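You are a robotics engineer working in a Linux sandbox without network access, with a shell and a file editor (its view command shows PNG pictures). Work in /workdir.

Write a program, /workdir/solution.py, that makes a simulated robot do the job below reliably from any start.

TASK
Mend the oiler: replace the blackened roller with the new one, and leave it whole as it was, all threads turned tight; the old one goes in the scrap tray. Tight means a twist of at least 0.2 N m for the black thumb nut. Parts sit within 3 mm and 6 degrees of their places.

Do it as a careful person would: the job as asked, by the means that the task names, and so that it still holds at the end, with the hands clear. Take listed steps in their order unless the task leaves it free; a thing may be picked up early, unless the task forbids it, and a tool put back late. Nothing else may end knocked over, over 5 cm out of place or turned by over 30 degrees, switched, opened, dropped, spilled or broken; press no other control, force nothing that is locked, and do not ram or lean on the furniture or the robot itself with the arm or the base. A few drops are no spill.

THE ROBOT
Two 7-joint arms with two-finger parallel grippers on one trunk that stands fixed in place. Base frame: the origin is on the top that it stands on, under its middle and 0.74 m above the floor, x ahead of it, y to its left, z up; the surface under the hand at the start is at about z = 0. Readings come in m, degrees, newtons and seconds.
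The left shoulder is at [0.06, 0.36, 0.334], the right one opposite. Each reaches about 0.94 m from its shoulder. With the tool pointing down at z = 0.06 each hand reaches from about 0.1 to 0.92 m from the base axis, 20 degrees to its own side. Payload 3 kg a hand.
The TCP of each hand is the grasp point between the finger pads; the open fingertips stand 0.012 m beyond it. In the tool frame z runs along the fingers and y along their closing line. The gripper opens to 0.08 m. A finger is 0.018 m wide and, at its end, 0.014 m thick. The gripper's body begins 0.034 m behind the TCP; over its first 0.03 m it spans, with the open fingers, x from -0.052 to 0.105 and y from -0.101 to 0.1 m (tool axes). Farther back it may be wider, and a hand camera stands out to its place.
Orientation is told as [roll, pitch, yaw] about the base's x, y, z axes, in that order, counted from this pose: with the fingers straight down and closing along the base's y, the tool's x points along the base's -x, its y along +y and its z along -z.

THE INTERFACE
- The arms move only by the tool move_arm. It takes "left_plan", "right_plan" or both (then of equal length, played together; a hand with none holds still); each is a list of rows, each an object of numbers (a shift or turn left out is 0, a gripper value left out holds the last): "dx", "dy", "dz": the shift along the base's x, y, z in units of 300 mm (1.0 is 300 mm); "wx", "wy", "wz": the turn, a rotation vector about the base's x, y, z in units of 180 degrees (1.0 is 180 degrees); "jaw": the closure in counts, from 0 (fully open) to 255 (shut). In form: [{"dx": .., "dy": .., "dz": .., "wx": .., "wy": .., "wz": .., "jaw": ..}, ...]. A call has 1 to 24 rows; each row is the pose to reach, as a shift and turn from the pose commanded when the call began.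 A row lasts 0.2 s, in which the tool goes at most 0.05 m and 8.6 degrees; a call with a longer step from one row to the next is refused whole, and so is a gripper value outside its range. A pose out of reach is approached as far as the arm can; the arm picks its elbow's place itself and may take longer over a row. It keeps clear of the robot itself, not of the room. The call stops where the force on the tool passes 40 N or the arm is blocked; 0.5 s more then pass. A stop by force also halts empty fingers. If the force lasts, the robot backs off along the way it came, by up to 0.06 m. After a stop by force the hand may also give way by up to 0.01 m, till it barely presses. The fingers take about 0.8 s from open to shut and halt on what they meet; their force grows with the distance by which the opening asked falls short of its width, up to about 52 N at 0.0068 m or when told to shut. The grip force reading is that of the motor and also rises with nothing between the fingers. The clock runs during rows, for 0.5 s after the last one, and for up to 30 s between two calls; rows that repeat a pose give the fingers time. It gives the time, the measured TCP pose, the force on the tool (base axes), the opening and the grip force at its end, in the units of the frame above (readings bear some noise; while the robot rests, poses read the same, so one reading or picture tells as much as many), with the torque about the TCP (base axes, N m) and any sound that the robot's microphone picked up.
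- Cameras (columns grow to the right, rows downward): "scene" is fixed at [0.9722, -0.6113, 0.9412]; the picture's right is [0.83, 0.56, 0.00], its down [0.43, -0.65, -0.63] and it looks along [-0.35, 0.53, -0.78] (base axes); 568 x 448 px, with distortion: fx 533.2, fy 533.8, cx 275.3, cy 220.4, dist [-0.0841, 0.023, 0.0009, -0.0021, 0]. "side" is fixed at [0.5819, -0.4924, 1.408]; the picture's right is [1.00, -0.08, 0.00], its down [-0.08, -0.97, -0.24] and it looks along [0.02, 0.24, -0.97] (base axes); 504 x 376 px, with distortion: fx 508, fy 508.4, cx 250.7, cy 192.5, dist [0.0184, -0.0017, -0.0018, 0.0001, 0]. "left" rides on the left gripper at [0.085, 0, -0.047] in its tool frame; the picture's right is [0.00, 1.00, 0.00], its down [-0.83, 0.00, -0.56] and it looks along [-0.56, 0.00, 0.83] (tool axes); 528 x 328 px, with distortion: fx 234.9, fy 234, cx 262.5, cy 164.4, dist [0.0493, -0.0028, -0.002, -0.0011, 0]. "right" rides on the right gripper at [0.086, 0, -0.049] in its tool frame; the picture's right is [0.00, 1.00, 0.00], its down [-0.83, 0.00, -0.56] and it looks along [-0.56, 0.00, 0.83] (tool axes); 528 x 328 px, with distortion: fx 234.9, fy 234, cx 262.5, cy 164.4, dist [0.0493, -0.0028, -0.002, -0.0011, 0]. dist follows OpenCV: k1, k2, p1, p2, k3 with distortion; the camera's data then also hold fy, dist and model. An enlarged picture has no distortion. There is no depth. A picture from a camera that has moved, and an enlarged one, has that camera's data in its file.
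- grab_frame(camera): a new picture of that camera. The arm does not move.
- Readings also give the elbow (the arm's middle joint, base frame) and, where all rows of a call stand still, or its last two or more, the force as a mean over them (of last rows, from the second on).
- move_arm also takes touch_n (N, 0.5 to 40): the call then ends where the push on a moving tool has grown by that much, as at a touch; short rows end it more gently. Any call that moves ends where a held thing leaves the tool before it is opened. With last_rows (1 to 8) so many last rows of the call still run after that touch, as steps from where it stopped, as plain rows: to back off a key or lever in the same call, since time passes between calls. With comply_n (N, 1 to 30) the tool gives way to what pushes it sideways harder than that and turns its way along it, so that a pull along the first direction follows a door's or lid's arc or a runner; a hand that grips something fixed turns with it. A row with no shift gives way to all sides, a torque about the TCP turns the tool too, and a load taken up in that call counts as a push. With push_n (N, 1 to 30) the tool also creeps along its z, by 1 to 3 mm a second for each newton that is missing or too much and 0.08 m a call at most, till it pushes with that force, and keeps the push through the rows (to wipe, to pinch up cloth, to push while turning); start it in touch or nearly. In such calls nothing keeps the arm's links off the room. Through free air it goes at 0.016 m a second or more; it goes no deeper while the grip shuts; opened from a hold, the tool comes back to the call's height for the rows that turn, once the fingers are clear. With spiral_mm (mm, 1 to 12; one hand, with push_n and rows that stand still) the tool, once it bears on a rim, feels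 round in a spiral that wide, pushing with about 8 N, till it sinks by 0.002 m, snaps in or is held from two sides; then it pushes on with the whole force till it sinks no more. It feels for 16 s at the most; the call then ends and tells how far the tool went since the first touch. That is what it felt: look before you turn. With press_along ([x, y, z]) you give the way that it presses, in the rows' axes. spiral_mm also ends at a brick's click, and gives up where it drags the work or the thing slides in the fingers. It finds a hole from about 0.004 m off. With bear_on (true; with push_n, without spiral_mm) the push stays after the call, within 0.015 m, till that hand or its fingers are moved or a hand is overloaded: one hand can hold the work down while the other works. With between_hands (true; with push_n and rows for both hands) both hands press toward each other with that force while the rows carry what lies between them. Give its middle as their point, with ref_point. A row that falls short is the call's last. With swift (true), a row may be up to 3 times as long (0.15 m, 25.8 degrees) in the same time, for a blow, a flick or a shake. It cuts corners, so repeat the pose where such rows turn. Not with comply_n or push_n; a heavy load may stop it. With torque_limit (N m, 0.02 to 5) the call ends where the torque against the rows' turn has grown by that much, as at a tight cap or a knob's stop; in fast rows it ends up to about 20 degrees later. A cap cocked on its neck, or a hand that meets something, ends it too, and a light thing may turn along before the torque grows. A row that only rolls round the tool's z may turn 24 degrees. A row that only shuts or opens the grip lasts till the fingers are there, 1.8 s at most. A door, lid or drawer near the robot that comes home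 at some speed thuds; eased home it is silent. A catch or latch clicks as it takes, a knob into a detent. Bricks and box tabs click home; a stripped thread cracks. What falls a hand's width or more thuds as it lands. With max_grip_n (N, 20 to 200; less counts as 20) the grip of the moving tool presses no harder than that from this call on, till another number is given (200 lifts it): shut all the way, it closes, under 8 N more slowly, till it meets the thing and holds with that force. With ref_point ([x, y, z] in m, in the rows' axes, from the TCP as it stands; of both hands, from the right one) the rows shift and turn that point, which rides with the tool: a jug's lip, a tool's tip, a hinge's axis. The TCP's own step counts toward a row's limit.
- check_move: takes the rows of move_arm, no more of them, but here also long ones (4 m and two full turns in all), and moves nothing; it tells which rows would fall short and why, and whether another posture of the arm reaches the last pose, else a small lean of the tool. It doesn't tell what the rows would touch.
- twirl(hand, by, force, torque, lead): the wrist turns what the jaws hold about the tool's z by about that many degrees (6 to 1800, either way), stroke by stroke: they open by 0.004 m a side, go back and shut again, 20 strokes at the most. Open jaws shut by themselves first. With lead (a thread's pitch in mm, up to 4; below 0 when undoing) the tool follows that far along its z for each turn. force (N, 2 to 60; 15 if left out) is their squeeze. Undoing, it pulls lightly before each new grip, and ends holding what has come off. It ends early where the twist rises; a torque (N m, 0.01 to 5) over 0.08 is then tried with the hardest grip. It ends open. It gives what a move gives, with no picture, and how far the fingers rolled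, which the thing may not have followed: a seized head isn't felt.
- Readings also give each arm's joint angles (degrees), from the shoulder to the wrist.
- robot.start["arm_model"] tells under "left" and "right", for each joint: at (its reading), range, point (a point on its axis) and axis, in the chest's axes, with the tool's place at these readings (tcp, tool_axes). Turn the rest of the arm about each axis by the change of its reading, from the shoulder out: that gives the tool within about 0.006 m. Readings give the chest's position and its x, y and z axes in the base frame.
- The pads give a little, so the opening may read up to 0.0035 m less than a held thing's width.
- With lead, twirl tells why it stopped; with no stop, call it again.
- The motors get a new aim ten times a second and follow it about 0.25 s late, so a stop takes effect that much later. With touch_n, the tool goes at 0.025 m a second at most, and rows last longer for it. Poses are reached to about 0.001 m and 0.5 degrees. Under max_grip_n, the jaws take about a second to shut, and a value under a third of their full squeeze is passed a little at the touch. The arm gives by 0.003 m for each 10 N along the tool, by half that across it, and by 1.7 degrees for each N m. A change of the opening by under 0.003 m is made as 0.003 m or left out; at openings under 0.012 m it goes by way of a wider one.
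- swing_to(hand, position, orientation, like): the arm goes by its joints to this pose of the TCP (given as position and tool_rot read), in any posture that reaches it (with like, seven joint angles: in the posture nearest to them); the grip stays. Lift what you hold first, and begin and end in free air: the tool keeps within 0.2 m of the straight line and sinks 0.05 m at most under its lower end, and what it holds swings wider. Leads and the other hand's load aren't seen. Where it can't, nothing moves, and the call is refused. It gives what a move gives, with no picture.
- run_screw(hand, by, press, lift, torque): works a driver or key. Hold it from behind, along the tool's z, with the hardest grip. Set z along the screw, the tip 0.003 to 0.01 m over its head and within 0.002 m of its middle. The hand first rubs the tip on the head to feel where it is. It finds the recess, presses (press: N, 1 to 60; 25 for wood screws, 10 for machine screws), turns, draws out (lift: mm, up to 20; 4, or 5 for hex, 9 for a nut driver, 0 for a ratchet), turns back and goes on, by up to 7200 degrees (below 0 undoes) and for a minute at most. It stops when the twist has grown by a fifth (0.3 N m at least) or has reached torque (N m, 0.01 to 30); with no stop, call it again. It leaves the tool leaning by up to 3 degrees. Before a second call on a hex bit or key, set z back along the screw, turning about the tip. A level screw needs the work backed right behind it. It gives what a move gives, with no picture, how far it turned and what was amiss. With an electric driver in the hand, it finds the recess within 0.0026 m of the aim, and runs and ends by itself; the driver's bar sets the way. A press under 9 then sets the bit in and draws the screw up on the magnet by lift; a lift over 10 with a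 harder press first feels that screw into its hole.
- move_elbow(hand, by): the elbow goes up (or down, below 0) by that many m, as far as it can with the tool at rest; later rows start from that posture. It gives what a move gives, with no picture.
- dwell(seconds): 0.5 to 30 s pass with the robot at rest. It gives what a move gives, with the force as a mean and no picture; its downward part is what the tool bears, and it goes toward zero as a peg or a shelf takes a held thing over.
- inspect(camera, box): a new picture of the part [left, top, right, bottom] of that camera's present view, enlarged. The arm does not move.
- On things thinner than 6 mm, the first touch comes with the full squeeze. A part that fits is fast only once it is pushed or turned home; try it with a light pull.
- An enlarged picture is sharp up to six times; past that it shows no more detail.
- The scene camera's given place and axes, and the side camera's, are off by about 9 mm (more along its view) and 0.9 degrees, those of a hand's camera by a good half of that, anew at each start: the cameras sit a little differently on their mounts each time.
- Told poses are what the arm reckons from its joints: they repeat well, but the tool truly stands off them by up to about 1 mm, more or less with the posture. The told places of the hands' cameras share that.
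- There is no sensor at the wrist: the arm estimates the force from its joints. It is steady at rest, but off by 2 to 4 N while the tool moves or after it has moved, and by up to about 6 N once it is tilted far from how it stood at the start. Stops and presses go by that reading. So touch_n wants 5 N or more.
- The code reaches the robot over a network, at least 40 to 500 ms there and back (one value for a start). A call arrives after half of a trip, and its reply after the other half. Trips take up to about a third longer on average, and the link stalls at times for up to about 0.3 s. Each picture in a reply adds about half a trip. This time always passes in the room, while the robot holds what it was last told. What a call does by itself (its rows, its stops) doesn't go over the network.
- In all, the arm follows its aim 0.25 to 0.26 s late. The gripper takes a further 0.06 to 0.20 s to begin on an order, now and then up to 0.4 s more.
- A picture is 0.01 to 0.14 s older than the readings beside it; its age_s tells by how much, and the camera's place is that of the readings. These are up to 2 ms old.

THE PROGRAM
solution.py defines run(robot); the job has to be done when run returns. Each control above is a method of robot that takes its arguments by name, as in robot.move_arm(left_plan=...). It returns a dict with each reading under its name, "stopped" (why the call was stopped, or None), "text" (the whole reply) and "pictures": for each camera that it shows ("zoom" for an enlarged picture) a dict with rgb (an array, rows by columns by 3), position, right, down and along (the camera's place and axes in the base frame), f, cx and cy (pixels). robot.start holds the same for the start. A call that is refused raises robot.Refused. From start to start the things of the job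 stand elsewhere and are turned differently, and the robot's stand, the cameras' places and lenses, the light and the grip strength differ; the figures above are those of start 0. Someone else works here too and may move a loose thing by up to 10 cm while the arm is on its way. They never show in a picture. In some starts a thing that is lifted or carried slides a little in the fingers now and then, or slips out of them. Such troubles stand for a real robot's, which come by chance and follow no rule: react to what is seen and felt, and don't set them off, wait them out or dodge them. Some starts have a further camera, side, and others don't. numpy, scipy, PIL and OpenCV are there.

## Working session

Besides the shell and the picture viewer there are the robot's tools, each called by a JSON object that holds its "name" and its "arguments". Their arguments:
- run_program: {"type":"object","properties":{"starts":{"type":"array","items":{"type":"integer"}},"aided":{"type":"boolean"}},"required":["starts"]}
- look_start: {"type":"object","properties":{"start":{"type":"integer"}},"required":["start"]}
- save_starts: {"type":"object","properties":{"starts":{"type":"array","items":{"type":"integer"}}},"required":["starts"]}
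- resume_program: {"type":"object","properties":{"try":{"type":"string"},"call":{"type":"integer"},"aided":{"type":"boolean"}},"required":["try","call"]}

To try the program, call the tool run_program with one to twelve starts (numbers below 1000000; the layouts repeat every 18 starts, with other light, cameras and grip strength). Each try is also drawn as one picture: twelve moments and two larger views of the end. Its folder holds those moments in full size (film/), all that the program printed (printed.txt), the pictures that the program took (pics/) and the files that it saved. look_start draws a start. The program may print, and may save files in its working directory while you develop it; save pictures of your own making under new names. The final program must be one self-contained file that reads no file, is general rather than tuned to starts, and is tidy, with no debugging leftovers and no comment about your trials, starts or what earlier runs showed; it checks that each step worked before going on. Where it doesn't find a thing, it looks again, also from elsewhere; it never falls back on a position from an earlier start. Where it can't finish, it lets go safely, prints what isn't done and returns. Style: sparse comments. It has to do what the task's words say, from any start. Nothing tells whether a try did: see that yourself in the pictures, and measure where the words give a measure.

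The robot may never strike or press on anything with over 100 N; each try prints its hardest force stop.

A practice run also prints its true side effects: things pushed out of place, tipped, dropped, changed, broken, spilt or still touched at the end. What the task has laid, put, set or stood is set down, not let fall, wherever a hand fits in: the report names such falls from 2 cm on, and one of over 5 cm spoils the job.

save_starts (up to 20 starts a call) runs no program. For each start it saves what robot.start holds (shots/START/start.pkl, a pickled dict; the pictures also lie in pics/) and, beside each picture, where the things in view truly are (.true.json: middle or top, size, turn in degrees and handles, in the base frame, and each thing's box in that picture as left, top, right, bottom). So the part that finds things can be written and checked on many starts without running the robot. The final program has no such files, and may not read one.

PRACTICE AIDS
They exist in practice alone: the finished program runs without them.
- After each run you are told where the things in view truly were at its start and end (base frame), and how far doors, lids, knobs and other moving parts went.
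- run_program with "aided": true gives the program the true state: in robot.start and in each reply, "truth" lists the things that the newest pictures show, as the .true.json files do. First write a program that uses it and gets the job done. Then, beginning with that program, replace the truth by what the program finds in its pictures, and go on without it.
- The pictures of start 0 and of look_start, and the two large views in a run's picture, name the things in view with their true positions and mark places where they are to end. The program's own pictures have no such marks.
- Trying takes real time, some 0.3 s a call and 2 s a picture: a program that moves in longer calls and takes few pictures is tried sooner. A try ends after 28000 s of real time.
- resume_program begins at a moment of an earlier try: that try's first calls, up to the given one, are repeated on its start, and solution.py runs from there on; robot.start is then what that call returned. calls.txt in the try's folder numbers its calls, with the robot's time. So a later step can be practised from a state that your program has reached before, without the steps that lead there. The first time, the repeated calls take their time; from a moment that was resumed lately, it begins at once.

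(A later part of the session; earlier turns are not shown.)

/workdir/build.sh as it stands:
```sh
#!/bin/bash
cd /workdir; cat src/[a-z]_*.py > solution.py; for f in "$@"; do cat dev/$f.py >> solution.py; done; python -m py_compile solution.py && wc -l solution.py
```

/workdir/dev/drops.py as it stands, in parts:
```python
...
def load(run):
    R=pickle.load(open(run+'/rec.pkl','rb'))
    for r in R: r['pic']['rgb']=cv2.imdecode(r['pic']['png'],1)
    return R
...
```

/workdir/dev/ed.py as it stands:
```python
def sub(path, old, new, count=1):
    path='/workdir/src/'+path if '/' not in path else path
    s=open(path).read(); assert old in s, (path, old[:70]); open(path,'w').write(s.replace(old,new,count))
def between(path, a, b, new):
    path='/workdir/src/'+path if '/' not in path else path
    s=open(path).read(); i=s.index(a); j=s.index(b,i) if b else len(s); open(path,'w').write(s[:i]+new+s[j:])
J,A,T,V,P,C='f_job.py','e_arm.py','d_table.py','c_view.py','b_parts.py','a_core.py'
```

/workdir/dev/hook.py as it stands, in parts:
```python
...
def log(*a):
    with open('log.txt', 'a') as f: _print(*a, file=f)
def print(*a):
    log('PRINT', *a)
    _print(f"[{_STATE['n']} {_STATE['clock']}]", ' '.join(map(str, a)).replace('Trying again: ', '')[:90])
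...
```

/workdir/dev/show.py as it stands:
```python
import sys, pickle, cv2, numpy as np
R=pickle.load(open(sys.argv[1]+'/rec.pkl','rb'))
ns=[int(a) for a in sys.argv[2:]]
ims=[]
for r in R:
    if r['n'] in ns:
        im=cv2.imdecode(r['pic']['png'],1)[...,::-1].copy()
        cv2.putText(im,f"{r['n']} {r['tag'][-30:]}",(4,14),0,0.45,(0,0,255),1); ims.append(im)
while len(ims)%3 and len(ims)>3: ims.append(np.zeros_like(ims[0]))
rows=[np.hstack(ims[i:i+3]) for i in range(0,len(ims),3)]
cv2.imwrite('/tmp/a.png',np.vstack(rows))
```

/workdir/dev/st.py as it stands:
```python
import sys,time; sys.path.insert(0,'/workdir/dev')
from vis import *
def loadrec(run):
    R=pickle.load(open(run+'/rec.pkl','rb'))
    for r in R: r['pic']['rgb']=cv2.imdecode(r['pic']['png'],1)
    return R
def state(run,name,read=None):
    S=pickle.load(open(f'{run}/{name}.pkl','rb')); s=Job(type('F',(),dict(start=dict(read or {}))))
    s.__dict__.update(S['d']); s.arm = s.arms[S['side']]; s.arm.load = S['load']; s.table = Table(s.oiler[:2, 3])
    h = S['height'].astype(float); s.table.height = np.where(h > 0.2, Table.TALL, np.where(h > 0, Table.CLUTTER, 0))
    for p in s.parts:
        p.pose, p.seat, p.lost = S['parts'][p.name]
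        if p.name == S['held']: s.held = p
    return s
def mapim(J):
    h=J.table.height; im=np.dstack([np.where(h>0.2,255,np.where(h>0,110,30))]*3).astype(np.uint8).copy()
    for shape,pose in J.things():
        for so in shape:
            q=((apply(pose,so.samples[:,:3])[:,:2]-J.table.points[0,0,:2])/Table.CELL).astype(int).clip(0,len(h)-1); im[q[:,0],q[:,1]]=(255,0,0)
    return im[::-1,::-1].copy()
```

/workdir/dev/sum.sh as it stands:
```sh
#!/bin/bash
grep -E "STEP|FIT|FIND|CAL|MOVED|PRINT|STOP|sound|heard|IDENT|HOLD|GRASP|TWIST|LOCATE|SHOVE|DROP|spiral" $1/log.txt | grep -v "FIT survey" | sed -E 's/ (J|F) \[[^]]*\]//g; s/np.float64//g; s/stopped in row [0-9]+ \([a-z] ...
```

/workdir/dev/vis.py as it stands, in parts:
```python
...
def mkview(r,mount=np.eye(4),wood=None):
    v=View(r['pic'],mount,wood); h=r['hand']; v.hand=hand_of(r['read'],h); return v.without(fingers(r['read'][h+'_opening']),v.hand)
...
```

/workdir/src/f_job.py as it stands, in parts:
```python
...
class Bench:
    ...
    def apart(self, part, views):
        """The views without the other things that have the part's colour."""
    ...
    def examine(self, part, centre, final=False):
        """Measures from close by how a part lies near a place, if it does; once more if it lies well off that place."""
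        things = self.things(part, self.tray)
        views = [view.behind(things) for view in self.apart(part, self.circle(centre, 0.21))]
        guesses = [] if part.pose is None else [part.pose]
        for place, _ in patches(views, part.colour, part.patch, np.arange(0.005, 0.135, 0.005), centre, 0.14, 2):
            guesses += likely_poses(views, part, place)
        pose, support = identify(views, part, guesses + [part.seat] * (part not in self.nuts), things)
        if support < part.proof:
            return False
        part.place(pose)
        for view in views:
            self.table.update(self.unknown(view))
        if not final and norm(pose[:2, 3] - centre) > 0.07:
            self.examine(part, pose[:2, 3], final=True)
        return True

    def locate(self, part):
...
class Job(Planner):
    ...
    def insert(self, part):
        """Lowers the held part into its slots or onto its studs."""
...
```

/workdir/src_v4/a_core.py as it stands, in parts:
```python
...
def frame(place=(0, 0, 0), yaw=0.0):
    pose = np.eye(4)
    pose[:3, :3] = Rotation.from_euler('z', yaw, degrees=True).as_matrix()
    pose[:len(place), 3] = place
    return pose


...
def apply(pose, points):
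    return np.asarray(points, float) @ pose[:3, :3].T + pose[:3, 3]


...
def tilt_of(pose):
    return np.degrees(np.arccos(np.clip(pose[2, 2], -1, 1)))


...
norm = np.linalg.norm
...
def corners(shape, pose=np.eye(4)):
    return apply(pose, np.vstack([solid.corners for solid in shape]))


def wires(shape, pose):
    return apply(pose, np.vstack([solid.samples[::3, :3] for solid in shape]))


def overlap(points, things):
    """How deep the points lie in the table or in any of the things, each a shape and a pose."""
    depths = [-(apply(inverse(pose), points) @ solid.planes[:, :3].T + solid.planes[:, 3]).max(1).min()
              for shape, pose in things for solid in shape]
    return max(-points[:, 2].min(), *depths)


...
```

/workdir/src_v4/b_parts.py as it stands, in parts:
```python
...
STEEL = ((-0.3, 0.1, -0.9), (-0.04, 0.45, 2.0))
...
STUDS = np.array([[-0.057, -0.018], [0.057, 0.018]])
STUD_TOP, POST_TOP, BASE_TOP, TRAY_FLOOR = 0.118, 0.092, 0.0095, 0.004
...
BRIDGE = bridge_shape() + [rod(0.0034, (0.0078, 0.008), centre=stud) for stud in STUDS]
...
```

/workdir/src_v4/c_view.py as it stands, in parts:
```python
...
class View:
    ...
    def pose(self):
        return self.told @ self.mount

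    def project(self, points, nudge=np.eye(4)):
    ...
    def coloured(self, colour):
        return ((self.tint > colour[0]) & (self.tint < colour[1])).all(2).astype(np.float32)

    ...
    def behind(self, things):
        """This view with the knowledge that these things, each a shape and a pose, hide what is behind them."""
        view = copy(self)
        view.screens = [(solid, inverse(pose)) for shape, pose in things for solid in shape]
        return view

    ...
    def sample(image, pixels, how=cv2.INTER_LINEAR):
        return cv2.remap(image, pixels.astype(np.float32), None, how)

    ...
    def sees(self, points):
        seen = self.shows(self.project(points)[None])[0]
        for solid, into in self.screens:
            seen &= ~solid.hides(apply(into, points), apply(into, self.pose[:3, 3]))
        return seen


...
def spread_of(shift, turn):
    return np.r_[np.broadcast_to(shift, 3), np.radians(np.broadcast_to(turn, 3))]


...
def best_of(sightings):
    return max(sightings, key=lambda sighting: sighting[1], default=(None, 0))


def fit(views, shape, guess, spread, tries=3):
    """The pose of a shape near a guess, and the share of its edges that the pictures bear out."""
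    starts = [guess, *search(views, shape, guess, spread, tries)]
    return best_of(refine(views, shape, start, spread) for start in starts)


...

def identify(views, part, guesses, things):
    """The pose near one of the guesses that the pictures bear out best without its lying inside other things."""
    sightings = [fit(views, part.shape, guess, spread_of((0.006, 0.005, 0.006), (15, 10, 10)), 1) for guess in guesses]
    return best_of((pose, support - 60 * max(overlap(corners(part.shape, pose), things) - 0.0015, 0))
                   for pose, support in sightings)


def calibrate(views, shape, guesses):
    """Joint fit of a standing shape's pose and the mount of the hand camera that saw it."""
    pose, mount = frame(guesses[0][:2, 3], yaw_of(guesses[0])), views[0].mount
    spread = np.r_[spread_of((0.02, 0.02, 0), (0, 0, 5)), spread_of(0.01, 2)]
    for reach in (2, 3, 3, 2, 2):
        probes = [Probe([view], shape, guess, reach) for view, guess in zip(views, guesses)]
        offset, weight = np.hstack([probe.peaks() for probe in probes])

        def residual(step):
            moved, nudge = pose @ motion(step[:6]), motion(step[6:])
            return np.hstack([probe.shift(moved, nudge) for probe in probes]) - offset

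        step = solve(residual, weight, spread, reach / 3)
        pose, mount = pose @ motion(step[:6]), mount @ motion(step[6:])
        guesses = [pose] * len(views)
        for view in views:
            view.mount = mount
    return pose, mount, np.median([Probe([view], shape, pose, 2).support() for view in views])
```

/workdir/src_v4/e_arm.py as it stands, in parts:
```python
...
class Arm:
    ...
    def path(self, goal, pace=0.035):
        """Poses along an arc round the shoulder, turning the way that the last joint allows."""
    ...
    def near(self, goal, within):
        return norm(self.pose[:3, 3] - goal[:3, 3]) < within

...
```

```bash
cd /workdir; dev/sum.sh runs/030_start120 | cut -c1-220 | head -90
```

```text
STEP 8 wick bar put_in call 0
LOCATE wick bar call 0
   IDENT wick bar 0.56 [566.4, -5.3, 38.9, 124.8, 1.2, 22.1] tilt 125 err [-4.4, 25.6, 2.6] -2.9 true [0.566, 0.006, 0.015] 90
   IDENT wick bar 0.73 [569.8, -0.7, 15.1, -90.9, 4.2, 24.5] tilt 91 err [0.7, -0.1, -0.2] -0.5 true [0.566, 0.006, 0.015] 90
   GRASP wick bar [-40.0, -0.0, 9.0, 90.0, 0.0, 10.0] hand [529.8, -9.1, 17.9, -0.9, 14.2, 24.4]
   HOLD wick bar [-5.6, 1.1, 6.4, -0.0, -6.3, 0.3] err [-3.2, -12.0, -0.5] -0.3 true [0.249, 0.273, 0.171] 90
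LOCATE wick bar call 33
   IDENT wick bar 0.77 [597.1, -141.9, 64.2, -37.3, -6.2, 23.2] tilt 38 err [161.4, -433.6, -278.9] 43.2 true [0.249, 0.273, 0.012] 90
   IDENT wick bar 0.33 [601.9, -149.8, 63.8, -3.7, -9.4, 2.2] tilt 10 err [340.3, -434.9, -24.5] 22.2 true [0.249, 0.273, 0.012] 90
   GRASP wick bar [8.7, 7.1, 18.3, -44.8, -30.8, 27.0] hand [585.1, -141.1, 82.0, -0.0, -33.8, -156.8]
PRINT Trying again: the fingers missed the wick bar
LOCATE wick bar call 62
   IDENT wick bar 0.34 [601.0, -150.6, 65.1, -8.5, -9.6, 1.5] tilt 13 err [344.9, -427.2, -61.2] 21.5 true [0.249, 0.273, 0.012] 90
   IDENT wick bar 0.56 [841.4, -67.1, 11.2, 88.7, -3.8, 4.1] tilt 89 err [565.5, -47.2, 387.8] 24.1 true [0.249, 0.273, 0.012] 90
   GRASP wick bar [39.8, -3.0, 9.1, 90.0, 0.0, 0.0] hand [802.2, -78.9, 11.8, 1.3, 3.8, -175.9]
94 806.2 put_in>pick>take>descend>lower [0.8022, -0.0789, 0.0175] [0.9, 3.9, -175.8] Tz 0.12 op 0.036 0.0 STOP  touch
95 807.5 put_in>pick>take>descend>lower [0.8026, -0.0785, 0.0175] [0.9, 3.9, -175.8] Tz 0.12 op 0.036 0.0 STOP  touch
PRINT Trying again: the fingers did not get all the way down
LOCATE wick bar call 98
   IDENT wick bar 0.44 [837.8, -88.2, 17.6, -100.7, 0.2, -0.7] tilt 101 err [592.9, 58.5, -342.2] 19.3 true [0.249, 0.273, 0.012] 90
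   IDENT wick bar 0.47 [855.6, 24.6, 29.8, 62.0, -0.7, 0.1] tilt 62 err [606.4, -107.9, 232.3] 20.1 true [0.249, 0.273, 0.012] 90
   IDENT wick bar 0.54 [842.2, -86.5, 16.4, -90.7, 9.0, -1.8] tilt 91 err [595.9, -95.2, -334.6] 18.2 true [0.249, 0.273, 0.012] 90
   IDENT wick bar 0.53 [834.3, -87.9, 13.7, -96.3, -0.1, 0.1] tilt 96 err [584.7, 39.1, -352.2] 20.1 true [0.249, 0.273, 0.012] 90
   GRASP wick bar [40.0, 6.0, 8.3, 90.0, 0.0, 175.0] hand [794.3, -79.0, 18.7, -6.3, -5.1, 0.6]
PRINT Trying again: the fingers missed the wick bar
LOCATE wick bar call 147
   MOVED scrap tray [0.866, -0.03, 0.015] [0.868, -0.026, 0.015]
   IDENT wick bar 0.42 [770.9, -26.0, 19.4, -177.1, 0.2, 88.9] tilt 177 err [-289.1, 526.5, -25.3] -71.1 true [0.249, 0.273, 0.012] 90
   IDENT wick bar 0.89 [856.3, 10.4, 30.4, -52.6, 1.0, 0.3] tilt 53 err [605.6, -183.9, -185.9] 20.3 true [0.249, 0.273, 0.012] 90
   IDENT wick bar 0.92 [854.8, 10.4, 30.5, -52.9, 0.7, 0.1] tilt 53 err [604.8, -179.8, -187.7] 20.1 true [0.249, 0.273, 0.012] 90
   GRASP wick bar [40.0, 2.1, 10.6, 55.5, -14.8, 159.6] hand [814.8, 17.4, 39.1, -0.0, -24.3, 0.1]
PRINT Trying again: the fingers missed the wick bar
LOCATE wick bar call 190
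   MOVED scrap tray [0.868, -0.026, 0.015] [0.867, -0.035, 0.015]
   IDENT wick bar 0.45 [856.9, 11.4, 35.7, -62.5, 13.6, 10.6] tilt 63 err [528.5, -305.5, -249.2] 30.6 true [0.249, 0.273, 0.012] 90
   IDENT wick bar 0.46 [858.2, 11.4, 26.6, -42.4, 24.5, 5.4] tilt 48 err [523.5, -406.2, -18.5] 25.4 true [0.249, 0.273, 0.012] 90
   IDENT wick bar 0.51 [863.1, 16.3, 34.2, 57.3, -15.8, -171.7] tilt 59 err [-543.0, 334.0, -185.1] 28.3 true [0.249, 0.273, 0.012] 90
   IDENT wick bar 0.78 [833.8, -72.8, 18.0, 101.9, 6.8, -1.6] tilt 102 err [589.6, 142.1, 313.8] 18.4 true [0.249, 0.273, 0.012] 90
   IDENT wick bar 0.81 [836.2, -74.8, 13.9, -88.5, -0.9, -179.7] tilt 88 err [-585.4, -1.7, 358.3] 20.3 true [0.249, 0.273, 0.012] 90
   GRASP wick bar [10.1, -3.5, 9.1, 90.0, 0.0, 10.0] hand [826.2, -83.9, 17.8, 1.6, 9.1, -179.5]
PRINT Trying again: the fingers missed the wick bar
LOCATE wick bar call 251
   MOVED scrap tray [0.867, -0.035, 0.015] [0.871, -0.024, 0.015]
   IDENT wick bar 0.38 [773.4, -7.2, 2.0, -11.3, -1.8, 87.4] tilt 11 err [-256.7, -525.6, -99.6] -72.6 true [0.249, 0.273, 0.012] 90
   IDENT wick bar 0.84 [847.6, 24.9, 14.2, 23.5, 0.7, -3.2] tilt 23 err [611.6, -192.5, 101.0] 16.8 true [0.249, 0.273, 0.012] 90
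   IDENT wick bar 0.88 [870.9, 17.6, 14.8, -87.4, 1.3, -3.2] tilt 87 err [634.8, -26.8, -212.3] 16.8 true [0.249, 0.273, 0.012] 90
   GRASP wick bar [40.1, 5.2, 9.2, 90.0, 0.0, 150.0] hand [831.5, 28.8, 21.3, 2.9, -28.7, -4.6]
   SHOVE wick bar None
292 1338.5 put_in>pick>take>descend>lower [0.8178, 0.0276, 0.0471] [3.2, -28.9, -4.7] Tz 0.14 op 0.036 0.0 STOP  touch
293 1340.0 put_in>pick>take>descend>lower [0.8221, 0.0283, 0.0394] [3.3, -28.9, -4.6] Tz -0.02 op 0.036 0.1 STOP  touch
294 1341.1 put_in>pick>take>descend>lower [0.8239, 0.027, 0.035] [3.2, -28.9, -4.6] Tz 0.06 op 0.036 0.0 STOP  touch
PRINT Trying again: the fingers missed the wick bar
LOCATE wick bar call 298
   MOVED oiler leaflet [0.672, 0.222, 0.133] [0.678, 0.237, 0.133]
   IDENT wick bar 0.85 [835.7, 18.9, 14.4, 4.0, -3.4, -2.8] tilt 5 err [597.4, -227.3, -9.4] 17.2 true [0.249, 0.273, 0.012] 90
   GRASP wick bar [39.5, -0.6, 17.8, 0.0, 15.0, 0.0] hand [795.3, 20.2, 29.8, -4.2, 18.3, 176.2]
   SHOVE wick bar None
PRINT Trying again: the fingers missed the wick bar
LOCATE wick bar call 315
   MOVED scrap tray [0.871, -0.027, 0.015] [0.87, -0.036, 0.015]
   IDENT wick bar 0.49 [855.1, 9.7, 27.0, -103.7, -1.3, -0.7] tilt 104 err [609.3, 59.4, -241.7] 19.3 true [0.249, 0.273, 0.012] 90
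   IDENT wick bar 0.44 [843.7, 14.7, 23.6, -52.4, 2.2, 2.4] tilt 52 err [582.4, -199.3, -196.2] 22.4 true [0.249, 0.273, 0.012] 90
   IDENT wick bar 0.38 [598.5, -145.9, 67.6, 13.6, 1.2, -3.1] tilt 14 err [370.5, -373.2, 162.9] 16.9 true [0.249, 0.273, 0.012] 90
   IDENT wick bar 0.91 [835.1, -70.8, 22.0, 90.2, 0.1, -1.1] tilt 90 err [592.8, 11.8, 339.5] 18.9 true [0.249, 0.273, 0.012] 90
   IDENT wick bar 0.91 [834.9, -70.2, 20.5, -103.3, -2.0, 177.4] tilt 103 err [-600.0, -101.4, 309.0] 17.4 true [0.249, 0.273, 0.012] 90
   GRASP wick bar [40.2, -5.7, 7.6, 90.0, 0.0, 5.0] hand [794.5, -77.2, 25.7, -13.3, 2.9, 176.3]
   SHOVE wick bar ([778.4, -40.5, 25.1, 0.0, 12.3, -166.4], [0.071, -0.071, 0.0])
370 1567.3 put_in>pick>take>shove>descend>lower [0.7752, -0.0415, 0.0438] [-0.1, 12.0, -166.5] Tz 0.11 op 0.0 37.0 STOP  touch
371 1568.4 put_in>pick>take>shove>descend>lower [0.7754, -0.0415, 0.0437] [-0.1, 12.0, -166.5] Tz -0.06 op 0.0 36.0 STOP  touch
PRINT Trying again: the fingers did not get all the way down
LOCATE wick bar call 374
   IDENT wick bar 0.9 [840.4, -77.1, 0.3, 1.2, -0.5, -2.5] tilt 1 err [606.1, -324.2, -3.0] 17.5 true [0.249, 0.273, 0.012] 90
   GRASP wick bar [30.0, 0.0, 14.8, 0.0, -5.0, 180.0] hand [810.5, -75.8, 14.8, 0.0, -5.0, -2.5]
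   FIT confirm wick bar 0.56 delta [5.3, -1.8, 0.0, 0.0, 0.0, 0.6] err [-597.3, 328.7, -4.5] 18.1 true [0.249, 0.273, 0.012] 90
LOCATE wick bar call 385
   IDENT wick bar 0.9 [838.0, -76.4, -0.4, 2.8, -0.3, -2.7] tilt 3 err [604.9, -321.4, 7.6] 17.3 true [0.249, 0.273, 0.012] 90
   GRASP wick bar [30.0, 0.0, 14.8, 0.0, -5.0, 180.0] hand [808.1, -75.0, 14.8, 0.0, -5.0, -2.7]
   SHOVE wick bar None
   FIT confirm wick bar 0.47 delta [1.6, 1.2, 0.0, 0.0, 0.0, 0.3] err [-601.8, 325.1, -4.5] 17.6 true [0.249, 0.273, 0.012] 90
402 1662.8 put_in>pick>take>descend>lower [0.8064, -0.0753, 0.0171] [-0.1, -4.7, -2.1] Tz 0.01 op 0.036 0.0 STOP  touch
PRINT Trying again: the fingers missed the wick bar
LOCATE wick bar call 405
   MOVED scrap tray [0.872, -0.035, 0.015] [0.873, -0.025, 0.015]
   IDENT wick bar 0.39 [766.2, -23.9, 19.5, 137.9, 0.2, 89.6] tilt 138 err [-292.9, 389.9, 350.9] -70.4 true [0.249, 0.273, 0.012] 90
   IDENT wick bar 0.9 [837.9, 26.7, 19.8, 55.7, -0.1, -2.3] tilt 56 err [598.2, -119.9, 195.5] 17.7 true [0.249, 0.273, 0.012] 90
   IDENT wick bar 0.91 [832.2, 20.7, 13.6, 0.6, 0.0, -2.3] tilt 1 err [592.7, -228.9, 11.5] 17.7 true [0.249, 0.273, 0.012] 90
   GRASP wick bar [40.0, -0.1, 17.3, 0.0, -25.0, 180.0] hand [792.2, 22.2, 30.9, 0.6, -25.0, -2.5]
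PRINT Trying again: the fingers missed the wick bar
LOCATE wick bar call 450
   MOVED scrap tray [0.873, -0.025, 0.015] [0.872, -0.034, 0.015]
```

```bash
cd /workdir; sed -n 20,75p runs/030_start120/log.txt | cut -c1-200; python3 dev/show.py runs/030_start120 $(python3 -c "
import pickle
R=pickle.load(open('runs/030_start120/rec.pkl','rb'))
print(*[r['n'] for r in R if 24<r['n']<46][:6])")
```

```text
17 LOOK locate>examine>examine>circle>look
   IDENT wick bar 0.73 [569.8, -0.7, 15.1, -90.9, 4.2, 24.5] tilt 91 err [0.7, -0.1, -0.2] -0.5 true [0.566, 0.006, 0.015] 90
   GRASP wick bar [-40.0, -0.0, 9.0, 90.0, 0.0, 10.0] hand [529.8, -9.1, 17.9, -0.9, 14.2, 24.4]
18 631.2 put_in>pick>take>hover>travel>go [0.5461, -0.0037, 0.174] [-0.8, 11.5, 62.3] F [0.1, 1.4, -0.1] Tz 0.15 op 0.036 0.0 J [-85, -55, 109, 103, 47, 73, -54] 
19 633.0 put_in>pick>take>hover>travel>go [0.5412, -0.0042, 0.1651] [-1.2, 14.1, 24.1] F [-0.4, 0.4, 1.6] Tz -0.09 op 0.036 0.1 J [-88, -58, 108, 100, 53, 82, -20] 
20 633.9 put_in>pick>take>hover>grip [0.5411, -0.0041, 0.1652] [-1.2, 14.1, 24.2] F [-0.1, 0.7, 1.4] Tz -0.11 op 0.036 0.1 J [-88, -58, 108, 100, 53, 82, -20] 
21 635.3 put_in>pick>take>hover>go [0.5402, -0.0033, 0.0666] [-0.7, 14.5, 24.3] F [0.2, 0.5, 0.0] Tz 0.03 op 0.036 0.0 J [-92, -65, 116, 99, 59, 75, -21] 
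22 636.4 put_in>pick>take>descend>settle>go [0.5405, -0.0038, 0.0664] [-0.9, 14.1, 24.6] F [1.5, 0.7, -0.3] Tz 0.02 op 0.036 0.1 J [-92, -65, 116, 100, 60, 75, -22] 
23 639.9 put_in>pick>take>descend>lower [0.5297, -0.0092, 0.0179] [-0.9, 14.1, 24.6] F [0.2, 0.1, 0.8] Tz 0.05 op 0.036 0.0 J [-92, -68, 120, 101, 63, 71, -23] 
24 640.9 put_in>pick>take>grip [0.5297, -0.0092, 0.0179] [-0.9, 14.1, 24.6] F [0.0, 0.0, 1.2] Tz 0.03 op 0.015 47.3 J [-92, -68, 120, 101, 63, 71, -23] 
25 643.3 put_in>pick>take>lift>rise>go [0.5299, -0.0085, 0.165] [-0.9, 14.2, 24.6] F [-0.2, 1.3, 1.0] Tz 0.06 op 0.015 47.0 J [-86, -57, 107, 103, 53, 82, -21] 
26 648.0 put_in>park>travel>rise>go [0.5295, -0.0096, 0.3596] [-0.9, 14.2, 24.6] F [1.7, 1.3, -0.6] Tz 0.0 op 0.015 47.4 J [-84, -47, 94, 90, 42, 100, -16] 
27 652.4 put_in>park>travel>go [0.2863, 0.2611, 0.3605] [-0.3, -0.3, 159.3] F [0.2, 0.8, -0.4] Tz -0.01 op 0.015 47.1 J [-62, -33, 117, 87, 30, 78, -107] 
28 654.4 put_in>park>travel>go [0.286, 0.2596, 0.1641] [0.0, 0.1, 159.7] F [0.2, 0.6, -1.0] Tz 0.03 op 0.015 47.1 J [-65, -45, 127, 99, 42, 58, -114] 
29 LOOK put_in>park>check_hold>look
   HOLD wick bar [-5.6, 1.1, 6.4, -0.0, -6.3, 0.3] err [-3.2, -12.0, -0.5] -0.3 true [0.249, 0.273, 0.171] 90
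30 656.3 put_in>park>set_down>go [0.285, 0.2602, 0.0579] [0.0, 0.1, 159.7] F [0.1, 1.0, 1.0] Tz 0.02 op 0.015 47.1 J [-74, -52, 139, 98, 44, 48, -115] 
31 659.8 put_in>park>set_down>lower [0.2854, 0.2602, 0.0128] [0.0, 0.2, 159.7] F [0.2, 1.2, 2.5] Tz 0.11 op 0.015 46.9 J [-77, -56, 143, 96, 46, 44, -116] 
32 660.8 put_in>park>set_down>let_go>grip [0.2853, 0.26, 0.0125] [0.0, 0.1, 159.8] F [-0.1, -0.3, 2.3] Tz 0.09 op 0.033 0.1 J [-77, -56, 143, 96, 46, 44, -116] 
33 663.2 put_in>park>set_down>let_go>rise>go [0.2852, 0.2599, 0.1638] [0.0, 0.2, 159.7] F [0.1, 0.0, 0.1] Tz -0.05 op 0.033 0.1 J [-69, -42, 132, 100, 37, 56, -111] 
LOCATE wick bar call 33
34 664.6 locate>examine>circle>travel>rise>go [0.2858, 0.2602, 0.2103] [0.0, 0.2, 159.7] F [-0.9, 0.2, -0.9] Tz 0.0 op 0.033 0.0 J [-68, -38, 130, 99, 33, 60, -109] 
35 667.9 locate>examine>circle>travel>go [0.2565, 0.2786, 0.2102] [0.3, -0.3, -107.0] F [0.1, 0.8, -0.2] Tz 0.05 op 0.033 0.0 J [-80, -32, 148, 97, 19, 57, -192] 
36 LOOK locate>examine>circle>look
37 671.1 locate>examine>circle>travel>go [0.2568, 0.2791, 0.21] [-0.3, 0.2, 162.6] F [0.2, 1.1, 1.0] Tz -0.04 op 0.033 0.0 J [-80, -32, 148, 98, 20, 56, -101] 
38 LOOK locate>examine>circle>look
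39 674.3 locate>examine>circle>travel>go [0.2579, 0.2787, 0.2101] [0.0, -0.1, 73.1] F [-0.4, 1.2, 0.7] Tz -0.02 op 0.033 0.1 J [-78, -33, 146, 97, 22, 57, -13] 
40 LOOK locate>examine>circle>look
41 677.6 locate>examine>circle>travel>go [0.2571, 0.2794, 0.21] [0.2, -0.1, -17.3] F [-0.9, -0.1, -0.5] Tz 0.0 op 0.033 0.1 J [-79, -32, 147, 97, 20, 56, 78] 
42 LOOK locate>examine>circle>look
   IDENT wick bar 0.77 [597.1, -141.9, 64.2, -37.3, -6.2, 23.2] tilt 38 err [161.4, -433.6, -278.9] 43.2 true [0.249, 0.273, 0.012] 90
43 698.2 locate>examine>examine>circle>travel>rise>go [0.257, 0.2785, 0.3596] [0.2, -0.1, -17.2] F [-1.9, 0.6, 0.5] Tz 0.07 op 0.033 0.0 J [-72, -27, 135, 86, 19, 75, 79] 
44 702.7 locate>examine>examine>circle>travel>go [0.597, -0.1411, 0.36] [0.1, 0.1, -67.8] F [-0.2, 0.4, 0.1] Tz 0.03 op 0.033 0.0 J [-90, -12, 108, 109, 13, 68, 81] 
45 704.5 locate>examine>examine>circle>travel>go [0.5967, -0.1421, 0.2096] [0.0, 0.0, -68.2] F [-0.6, 1.4, 1.4] Tz 0.02 op 0.033 0.0 J [-102, -26, 121, 118, 28, 51, 71] 
46 LOOK locate>examine>examine>circle>look
47 707.7 locate>examine>examine>circle>travel>go [0.5974, -0.1421, 0.2104] [-0.2, 0.1, 22.3] F [-0.2, 0.4, 0.7] Tz 0.03 op 0.033 0.1 J [-114, -20, 135, 119, 18, 49, -12] 
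48 LOOK locate>examine>examine>circle>look
49 711.0 locate>examine>examine>circle>travel>go [0.5972, -0.1416, 0.2101] [0.0, 0.1, 112.0] F [-0.2, 1.4, 0.6] Tz -0.1 op 0.033 0.1 J [-120, -18, 141, 119, 15, 48, -100] 
50 LOOK locate>examine>examine>circle>look
51 714.2 locate>examine>examine>circle>travel>go [0.5971, -0.142, 0.2094] [0.2, -0.3, -157.7] F [0.3, 1.4, 0.8] Tz 0.02 op 0.033 0.0 J [-122, -18, 143, 119, 14, 48, -190] 
52 LOOK locate>examine>examine>circle>look
   IDENT wick bar 0.33 [601.9, -149.8, 63.8, -3.7, -9.4, 2.2] tilt 10 err [340.3, -434.9, -24.5] 22.2 true [0.249, 0.273, 0.012] 90
   GRASP wick bar [8.7, 7.1, 18.3, -44.8, -30.8, 27.0] hand [585.1, -141.1, 82.0, -0.0, -33.8, -156.8]
53 718.3 put_in>pick>take>hover>travel>go [0.6108, -0.1302, 0.1654] [-0.3, -33.6, -156.6] F [0.8, 1.5, 0.1] Tz 0.14 op 0.033 0.1 J [-131, -47, 144, 81, 20, 94, -194] 
54 719.6 put_in>pick>take>hover>grip [0.6107, -0.1304, 0.1652] [-0.3, -33.6, -156.6] F [0.9, 1.3, 0.3] Tz 0.14 op 0.036 0.0 J [-131, -47, 144, 81, 20, 94, -194] 
55 720.8 put_in>pick>take>hover>go [0.6111, -0.1299, 0.124] [0.5, -33.8, -157.0] F [0.2, 0.9, 0.4] Tz 0.08 op 0.036 0.1 J [-132, -50, 145, 81, 22, 91, -194] 
56 721.9 put_in>pick>take>descend>settle>go [0.6101, -0.1305, 0.1241] [-0.1, -33.9, -157.2] F [0.9, 1.6, 0.0] Tz 0.07 op 0.036 0.0 J [-132, -50, 145, 81, 22, 91, -194] 
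57 722.9 put_in>pick>take>descend>settle>go [0.6109, -0.1301, 0.1228] [-0.1, -33.9, -156.7] F [0.1, 1.9, -0.1] Tz 0.11 op 0.036 0.1 J [-132, -51, 145, 81, 22, 91, -194] 
58 723.9 put_in>pick>take>descend>settle>go [0.611, -0.13, 0.123] [-0.1, -33.9, -156.7] F [0.2, 1.9, -0.1] Tz 0.1 op 0.036 0.1 J [-132, -51, 145, 81, 22, 91, -194] 
59 727.4 put_in>pick>take>descend>lower [0.5856, -0.1406, 0.083] [0.0, -33.9, -156.7] F [1.0, 0.9, 1.0] Tz 0.18 op 0.036 0.3 J [-129, -50, 145, 89, 23, 84, -196] 
60 728.6 put_in>pick>take>grip [0.5887, -0.1413, 0.0895] [0.2, -33.3, -156.9] F [3.5, -1.8, 14.9] Tz 0.0 op 0.0 35.5 J [-129, -49, 144, 89, 23, 84, -196] 
PRINT Trying again: the fingers missed the wick bar
61 730.5 recover>grip [0.5887, -0.1411, 0.0896] [0.2, -33.3, -156.9] F [0.7, 0.3, -0.2] Tz 0.02 op 0.036 0.2 J [-129, -50, 144, 89, 23, 84, -196] 
62 732.2 recover>rise>go [0.5853, -0.141, 0.1583] [-0.2, -33.7, -156.7] F [0.3, 1.2, 0.2] Tz 0.12 op 0.036 0.1 J [-127, -43, 141, 90, 21, 91, -195] 
LOCATE wick bar call 62
63 733.6 locate>examine>circle>travel>rise>go [0.5857, -0.141, 0.2094] [-0.2, -33.7, -156.7] F [1.0, 2.8, -1.1] Tz 0.11 op 0.036 0.1 J [-127, -39, 140, 88, 18, 96, -194] 
```

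View /tmp/a.png

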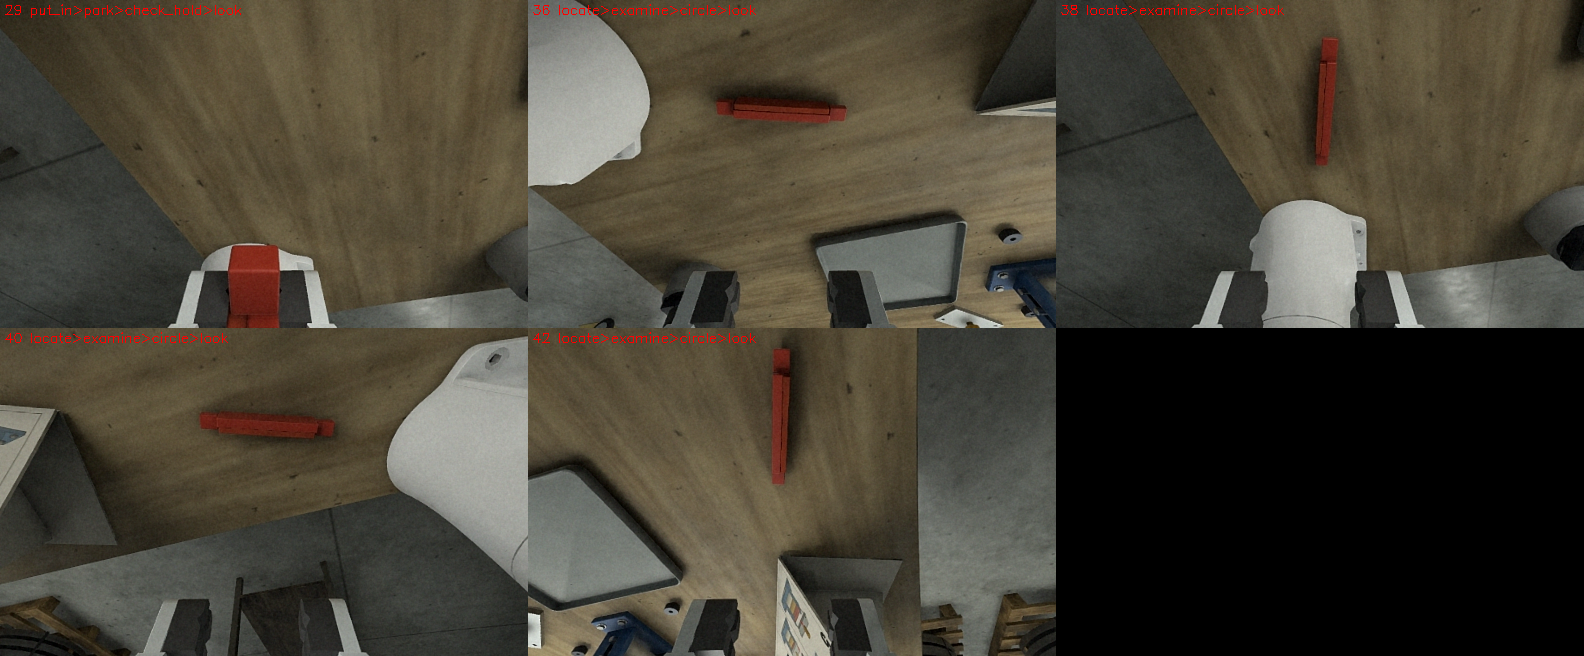

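```bash
cd /workdir; cat dev/t_ex.py; grep -c IDENT runs/*/log.txt | grep -v ':0' | awk -F: '{s+=$2; print} END{print s}' | tr '\n' ' '
```

```text
import sys,time,glob,os,re; sys.path.insert(0,'/workdir/dev')
from st import *
def cases(run):
    R=loadrec(run)
    for m in re.finditer(r'LOCATE (.*) call (\d+)',open(run+'/log.txt').read()):
        name,n=m.group(1),int(m.group(2))
        rs=[r for r in R if r['n']>n and 'examine' in r['tag']][:4]
        if len(rs)==4 and rs[0]['n']<n+8: yield name,n,rs
def truth_for(rs,name,near):
    key={'yellow roller':'yellow upper','wick bar':'wick'}.get(name,'nut' if 'nut' in name else name)
    ts=[t for r in rs for t in r['truth'] or [] if key in t['name'] and 'centre' in t]
    return min(ts,key=lambda t:norm(np.subtract(t['centre'][:2],near[:2]))) if ts else None
if __name__=='__main__':
  want=sys.argv[1]
  for run in sys.argv[2:]:
    for name,n,rs in cases(run):
        if want not in name and want!=str(n): continue
        J=state(run,f'stateL{n}'); part=next(p for p in J.parts if p.name==name)
        J.circle=lambda *a:[mkview(r,J.mount,J.wood) for r in rs]; J.table.update=lambda *a:None
        import vis; out={}; _id=vis.identify
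        def _new(*a):
            out['r']=_id(*a); return out['r']
        vis.identify=_new; t0=time.time(); J.examine(part,part.pose[:2,3]); vis.identify=_id
        p,q=out['r']; t=truth_for(rs,name,p[:,3])
        if t is None: print(run,n,name,'no truth',round(q,2)); continue
        c=apply(p,(0,0,t['size'][2]/2))
        print(f"{run[5:]} {n} {name[:6]} t{t['tilt']:3d} z{t['centre'][2]*1000:3.0f} -> tilt {tilt_of(p):3.0f} q {q:.2f} err {((c-t['centre'])*1000).round(1)} {np.round(fmt(p)[3:])}", round(time.time()-t0,1),flush=True)
runs/015_start24/log.txt:5 runs/015_start26/log.txt:1 runs/015_start3/log.txt:1 runs/015_start37/log.txt:1 runs/016_start56/log.txt:9 runs/016_start57/log.txt:7 runs/016_start58/log.txt:25 runs/016_start59/log.txt:12 runs/016_start60/log.txt:18 runs/016_start61/log.txt:21 runs/016_start62/log.txt:20 runs/016_start63/log.txt:6 runs/018_start100/log.txt:3 runs/020_start65/log.txt:1 runs/020_start68/log.txt:5 runs/020_start69/log.txt:24 runs/020_start71/log.txt:2 runs/020_start72/log.txt:10 runs/020_start74/log.txt:2 runs/021_start76/log.txt:24 runs/021_start77/log.txt:12 runs/021_start78/log.txt:11 runs/021_start79/log.txt:10 runs/021_start80/log.txt:23 runs/021_start81/log.txt:18 runs/022_start80/log.txt:1 runs/023_start80/log.txt:4 runs/024_start76/log.txt:8 runs/024_start78/log.txt:23 runs/024_start82/log.txt:25 runs/024_start83/log.txt:9 runs/024_start84/log.txt:8 runs/024_start85/log.txt:4 runs/024_start86/log.txt:20 runs/024_start87/log.txt:24 runs/025_start78/log.txt:10 runs/026_start82/log.txt:3 runs/027_start87/log.txt:2 runs/028_start108/log.txt:3 runs/028_start109/log.txt:5 runs/028_start111/log.txt:1 runs/028_start112/log.txt:3 runs/028_start115/log.txt:1 runs/028_start116/log.txt:1 runs/029_start118/log.txt:1 runs/029_start120/log.txt:2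 runs/029_start123/log.txt:1 runs/030_start120/log.txt:68 498 
```

```bash
cd /workdir; cat > dev/t_cov.py <<'E'
import sys,glob,re,os; sys.path.insert(0,'/workdir/dev')
from st import *
def events(run):
    R={r['n']:r for r in loadrec(run)}; looks=[]
    for line in open(run+'/log.txt'):
        m=re.match(r'(\d+) LOOK',line)
        if m: looks.append(int(m.group(1)))
        m=re.match(r'\s+IDENT (.*?) ([-\d.]+) (\[.*?\]) tilt',line)
        if m:
            v=eval(m.group(3)); P=frame(np.array(v[:3])/1000); P[:3,:3]=Rotation.from_euler('xyz',v[3:],degrees=True).as_matrix()
            yield m.group(1),float(m.group(2)),P,[R[n] for n in looks[-4:]]
def bench(rs):
    r=rs[-1]; J=Job(type('F',(),dict(start={}))); J.oiler,J.mount,J.wood=r['oiler'],r['mount'],r['wood']
    places = [(0, 0, z) for z in (0.015, 0.015, 0.045, 0.075, POST_TOP)] + [(*stud, 0.1) for stud in STUDS]
    for p,pl in zip(J.parts,places): p.seat=J.oiler@frame(pl)
    for p in J.parts: p.pose=r['poses'].get(p.name)
    return J
def truth_for(rs,name,near):
    key={'yellow roller':'yellow upper','wick bar':'wick'}.get(name,'nut' if 'nut' in name else name)
    ts=[t for r in rs for t in r['truth'] or [] if key in t['name'] and 'centre' in t]
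    return min(ts,key=lambda t:norm(np.subtract(t['centre'][:2],near[:2]))) if ts else None
if __name__=='__main__':
  out=[]
  for run in sorted(glob.glob('/workdir/runs/0[23]*')+glob.glob('/workdir/runs/016*')):
    if not os.path.exists(run+'/rec.pkl'): continue
    try:
      for name,q,P,rs in events(run):
        if q<0.42 or rs[-1]['truth'] is None: continue
        J=bench(rs); part=next(p for p in J.parts if p.name==name)
        things=J.things(part,J.tray)
        views=[v.behind(things) for v in J.apart(part,[mkview(r,J.mount,J.wood) for r in rs])]
        w=wires(part.shape,P); cov=[v.sees(w).mean() for v in views]
        pts=apply(P,np.vstack([0.8*s.samples[::5,:3]+0.2*s.corners.mean(0) for s in part.shape]))
        num=den=0
        for v in views:
            mask=np.maximum(v.coloured(part.colour),v.coloured(STEEL)*(part.shape is BRIDGE)); k=v.sees(pts)
            num+=v.sample(mask,v.project(pts)[None])[0][k].sum(); den+=k.sum()
        t=truth_for(rs,name,P[:,3]); e=norm(apply(P,(0,0,t['size'][2]/2))-t['centre'])*1000 if t else 999
        out.append((name,q,part.proof,np.mean(cov),num/max(den,1),e,run[14:],rs[0]['n'],round(tilt_of(P)),t and t['tilt']))
    except Exception as ex: print(run,repr(ex))
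  pickle.dump(out,open('/tmp/cov.pkl','wb'))
E
time python3 dev/t_cov.py; python3 - <<'E'
import pickle,numpy as np
o=pickle.load(open('/tmp/cov.pkl','rb'))
for kind in ('wick','roller','bridge','nut'):
    a=[x for x in o if kind in x[0] and x[1]>=x[2]]
    good=[x for x in a if x[5]<4]; bad=[x for x in a if x[5]>=4]
    print(kind,len(good),len(bad))
    print(' good cov',np.sort([x[3] for x in good])[:8].round(2),'col',np.sort([x[4] for x in good])[:8].round(2), 'q',np.sort([x[1] for x in good])[:8])
    for x in bad[:45]: print('  bad',x[0][:6],x[1],round(x[3],2),round(x[4],2),round(x[5]),*x[6:])
E
```

```text
wick 120 54
 good cov [0.87 0.9  0.91 0.92 0.93 0.94 0.96 0.96] col [0.93 0.96 0.96 0.97 0.99 0.99 0.99 0.99] q [0.57 0.6  0.61 0.61 0.61 0.61 0.61 0.63]
  bad wick b 0.81 0.0 0.0 229 016_start59 241 99 63
  bad wick b 0.83 0.15 0.95 292 016_start59 259 130 63
  bad wick b 0.69 1.0 0.98 999 021_start80 316 180 None
  bad wick b 0.7 1.0 1.0 999 021_start80 336 179 None
  bad wick b 0.68 0.06 1.0 102 021_start80 494 88 90
  bad wick b 0.63 0.07 0.82 101 021_start80 553 88 90
  bad wick b 0.65 0.06 1.0 103 021_start80 612 88 90
  bad wick b 0.71 0.01 0.0 436 021_start80 673 134 90
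  bad wick b 0.72 1.0 1.0 999 023_start80 3 179 None
  bad wick b 0.69 1.0 1.0 999 024_start76 254 178 None
  bad wick b 0.74 1.0 1.0 999 024_start86 316 1 None
  bad wick b 0.73 1.0 1.0 999 024_start86 364 2 None
  bad wick b 0.72 1.0 1.0 999 024_start86 417 179 None
  bad wick b 0.54 0.74 0.91 25 029_start120 274 138 90
  bad wick b 0.56 0.74 0.87 26 030_start120 3 125 90
  bad wick b 0.77 0.01 0.0 540 030_start120 36 38 90
  bad wick b 0.56 0.01 0.0 687 030_start120 82 89 90
  bad wick b 0.54 0.02 0.0 690 030_start120 126 91 90
  bad wick b 0.53 0.04 0.0 684 030_start120 134 96 90
  bad wick b 0.89 0.06 0.0 660 030_start120 167 53 90
  bad wick b 0.92 0.09 0.0 658 030_start120 175 53 90
  bad wick b 0.78 0.04 0.98 683 030_start120 227 102 90
  bad wick b 0.81 0.11 0.78 686 030_start120 235 89 90
  bad wick b 0.84 0.16 0.99 649 030_start120 271 24 90
  bad wick b 0.88 0.1 1.0 670 030_start120 279 87 90
  bad wick b 0.85 0.08 1.0 639 030_start120 301 5 90
  bad wick b 0.91 0.02 0.0 683 030_start120 352 90 90
  bad wick b 0.91 0.03 1.0 682 030_start120 360 103 90
  bad wick b 0.9 0.07 0.67 687 030_start120 377 1 90
  bad wick b 0.9 0.07 0.0 685 030_start120 388 3 90
  bad wick b 0.9 0.13 1.0 641 030_start120 425 56 90
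  bad wick b 0.91 0.11 1.0 636 030_start120 433 1 90
  bad wick b 0.85 0.08 0.5 690 030_start120 487 175 90
  bad wick b 0.91 0.05 0.0 687 030_start120 495 13 90
  bad wick b 0.9 0.1 1.0 644 030_start120 539 3 90
  bad wick b 0.92 0.09 1.0 637 030_start120 547 2 90
  bad wick b 0.91 0.06 1.0 697 030_start120 601 155 90
  bad wick b 0.89 0.09 1.0 693 030_start120 609 171 90
  bad wick b 0.86 0.14 1.0 643 030_start120 645 3 90
  bad wick b 0.89 0.13 1.0 637 030_start120 653 1 90
  bad wick b 0.52 0.03 0.0 650 030_start120 670 88 90
  bad wick b 0.9 0.04 0.0 679 030_start120 722 171 90
  bad wick b 0.89 0.04 0.0 679 030_start120 730 165 90
  bad wick b 0.89 0.04 0.82 689 030_start120 748 92 90
  bad wick b 0.9 0.03 0.0 657 030_start120 785 45 90
roller 64 0
 good cov [0.82 0.83 0.84 0.87 0.88 0.88 0.91 0.91] col [0.7  0.71 0.71 0.71 0.71 0.71 0.71 0.72] q [0.59 0.71 0.73 0.73 0.73 0.75 0.76 0.76]
bridge 37 0
 good cov [0.58 0.58 0.96 0.96 0.97 0.97 0.98 0.98] col [0.77 0.78 0.78 0.78 0.78 0.78 0.78 0.78] q [0.54 0.55 0.56 0.57 0.57 0.57 0.58 0.59]
nut 115 5
 good cov [0.73 0.75 0.75 0.75 0.76 0.82 0.84 0.91] col [0.66 0.69 0.74 0.75 0.75 0.75 0.76 0.77] q [0.65 0.66 0.66 0.67 0.67 0.67 0.67 0.67]
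  bad second 0.69 0.75 0.95 999 016_start56 328 174 None
  bad first  0.8 1.0 0.99 999 016_start61 52 177 None
  bad first  0.78 1.0 0.99 999 016_start61 75 176 None
  bad first  0.67 1.0 0.99 999 021_start77 57 174 None
  bad first  0.72 1.0 0.99 999 024_start83 53 174 None
real	1m21.581s
user	1m18.417s
sys	0m2.020s
```

```bash
cd /workdir; python3 - <<'E'
import sys; sys.path.insert(0,'dev')
from ed import *
between(V,'def identify(','def calibrate(','''def identify(views, part, guesses, things):
    """The pose near one of the guesses that the pictures bear out best, in plain view and not inside other things."""
    def credit(pose, support):
        in_view = np.mean([view.sees(wires(part.shape, pose)) for view in views])
        return pose, support * min(2 * in_view, 1) - 60 * max(overlap(corners(part.shape, pose), things) - 0.0015, 0)

    spread = spread_of((0.006, 0.005, 0.006), (15, 10, 10))
    return best_of(credit(*fit(views, part.shape, guess, spread, 1)) for guess in guesses)


''')
sub(J,'''        if not final and norm(pose[:2, 3] - centre) > 0.07:
            self.examine(part, pose[:2, 3], final=True)
        return True
''','''        return final or norm(pose[:2, 3] - centre) < 0.07 or self.examine(part, pose[:2, 3], final=True)
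''')
E
./build.sh hook rs cases
```

```text
1540 solution.py
```

{"name": "resume_program", "arguments": {"try": "runs/029_start120", "call": 271, "aided": true}}

```text
start 120: the program ran to its end; ended at 1584 s after 380 calls; force stops 0; side effects: wj oiler wick is still touched; picture: runs/031_start120/film.png
truly, at the start (base frame, m): new roller middle [0.818, -0.334, 0.015], turned -119.0 degrees; yellow upper roller middle [0.6, -0.145, 0.06], turned 0.0 degrees; red wick bar middle [0.6, -0.145, 0.082], turned 0.0 degrees; oiler bridge middle [0.6, -0.145, 0.115], turned 0.0 degrees; black thumb nut middle [0.543, -0.163, 0.107], turned 0.0 degrees; black thumb nut middle [0.657, -0.127, 0.107], turned 0.0 degrees; blackened roller middle [0.6, -0.145, 0.03], turned 0.0 degrees; scrap tray top [0.865, -0.03, 0.004], turned 0.0 degrees; oiler leaflet middle [0.672, 0.222, 0.133], turned -20.0 degrees; grey parts tray middle [0.335, -0.075, 0.008], turned 0.0 degrees; wooden roller rest middle [0.741, -0.294, 0.016], turned 14.0 degrees
truly, at the end (base frame, m): new roller middle [0.6, -0.145, 0.03], turned 180.0 degrees; yellow upper roller middle [0.6, -0.145, 0.06], turned 0.0 degrees; red wick bar middle [0.253, 0.18, 0.177], turned -149.0 degrees; oiler bridge middle [0.481, -0.31, 0.023], turned -45.0 degrees; black thumb nut middle [0.585, -0.28, 0.007], turned -83.0 degrees; black thumb nut middle [0.51, -0.02, 0.007], turned -48.0 degrees; blackened roller middle [0.857, -0.029, 0.019], turned 0.0 degrees; scrap tray top [0.865, -0.03, 0.004], turned 0.0 degrees; grey parts tray middle [0.335, -0.075, 0.008], turned 0.0 degrees; oiler leaflet middle [0.672, 0.222, 0.133], turned -20.0 degrees
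[49 710.5] the fingers did not get all the way down
[92 823.1] the fingers did not get all the way down
[131 924.5] the fingers did not get all the way down
[170 1028.3] the fingers did not get all the way down
[212 1120.0] the fingers did not get all the way down
[323 1417.4] the wick bar first had to be pushed into the open
[343 1476.3] the wick bar first had to be pushed into the open
[362 1531.8] the part slipped out of the fingers
^^^^^^^^^^^^
  File "solution.py", line 333, in shows
    return self.sample(self.usable, pixels, cv2.INTER_NEAREST) > 0
           ~~~~~~~~~~~^^^^^^^^^^^^^^^^^^^^^^^^^^^^^^^^^^^^^^^^
  File "solution.py", line 330, in sample
    return cv2.remap(image, pixels.astype(np.float32), None, how)
           ~~~~~~~~~^^^^^^^^^^^^^^^^^^^^^^^^^^^^^^^^^^^^^^^^^^^^^
cv2.error: OpenCV(4.12.0) /io/opencv/modules/imgproc/src/imgwarp.cpp:1703: error: (-215:Assertion failed) !_map1.empty() in function 'remap'


end 380 1583.7
```

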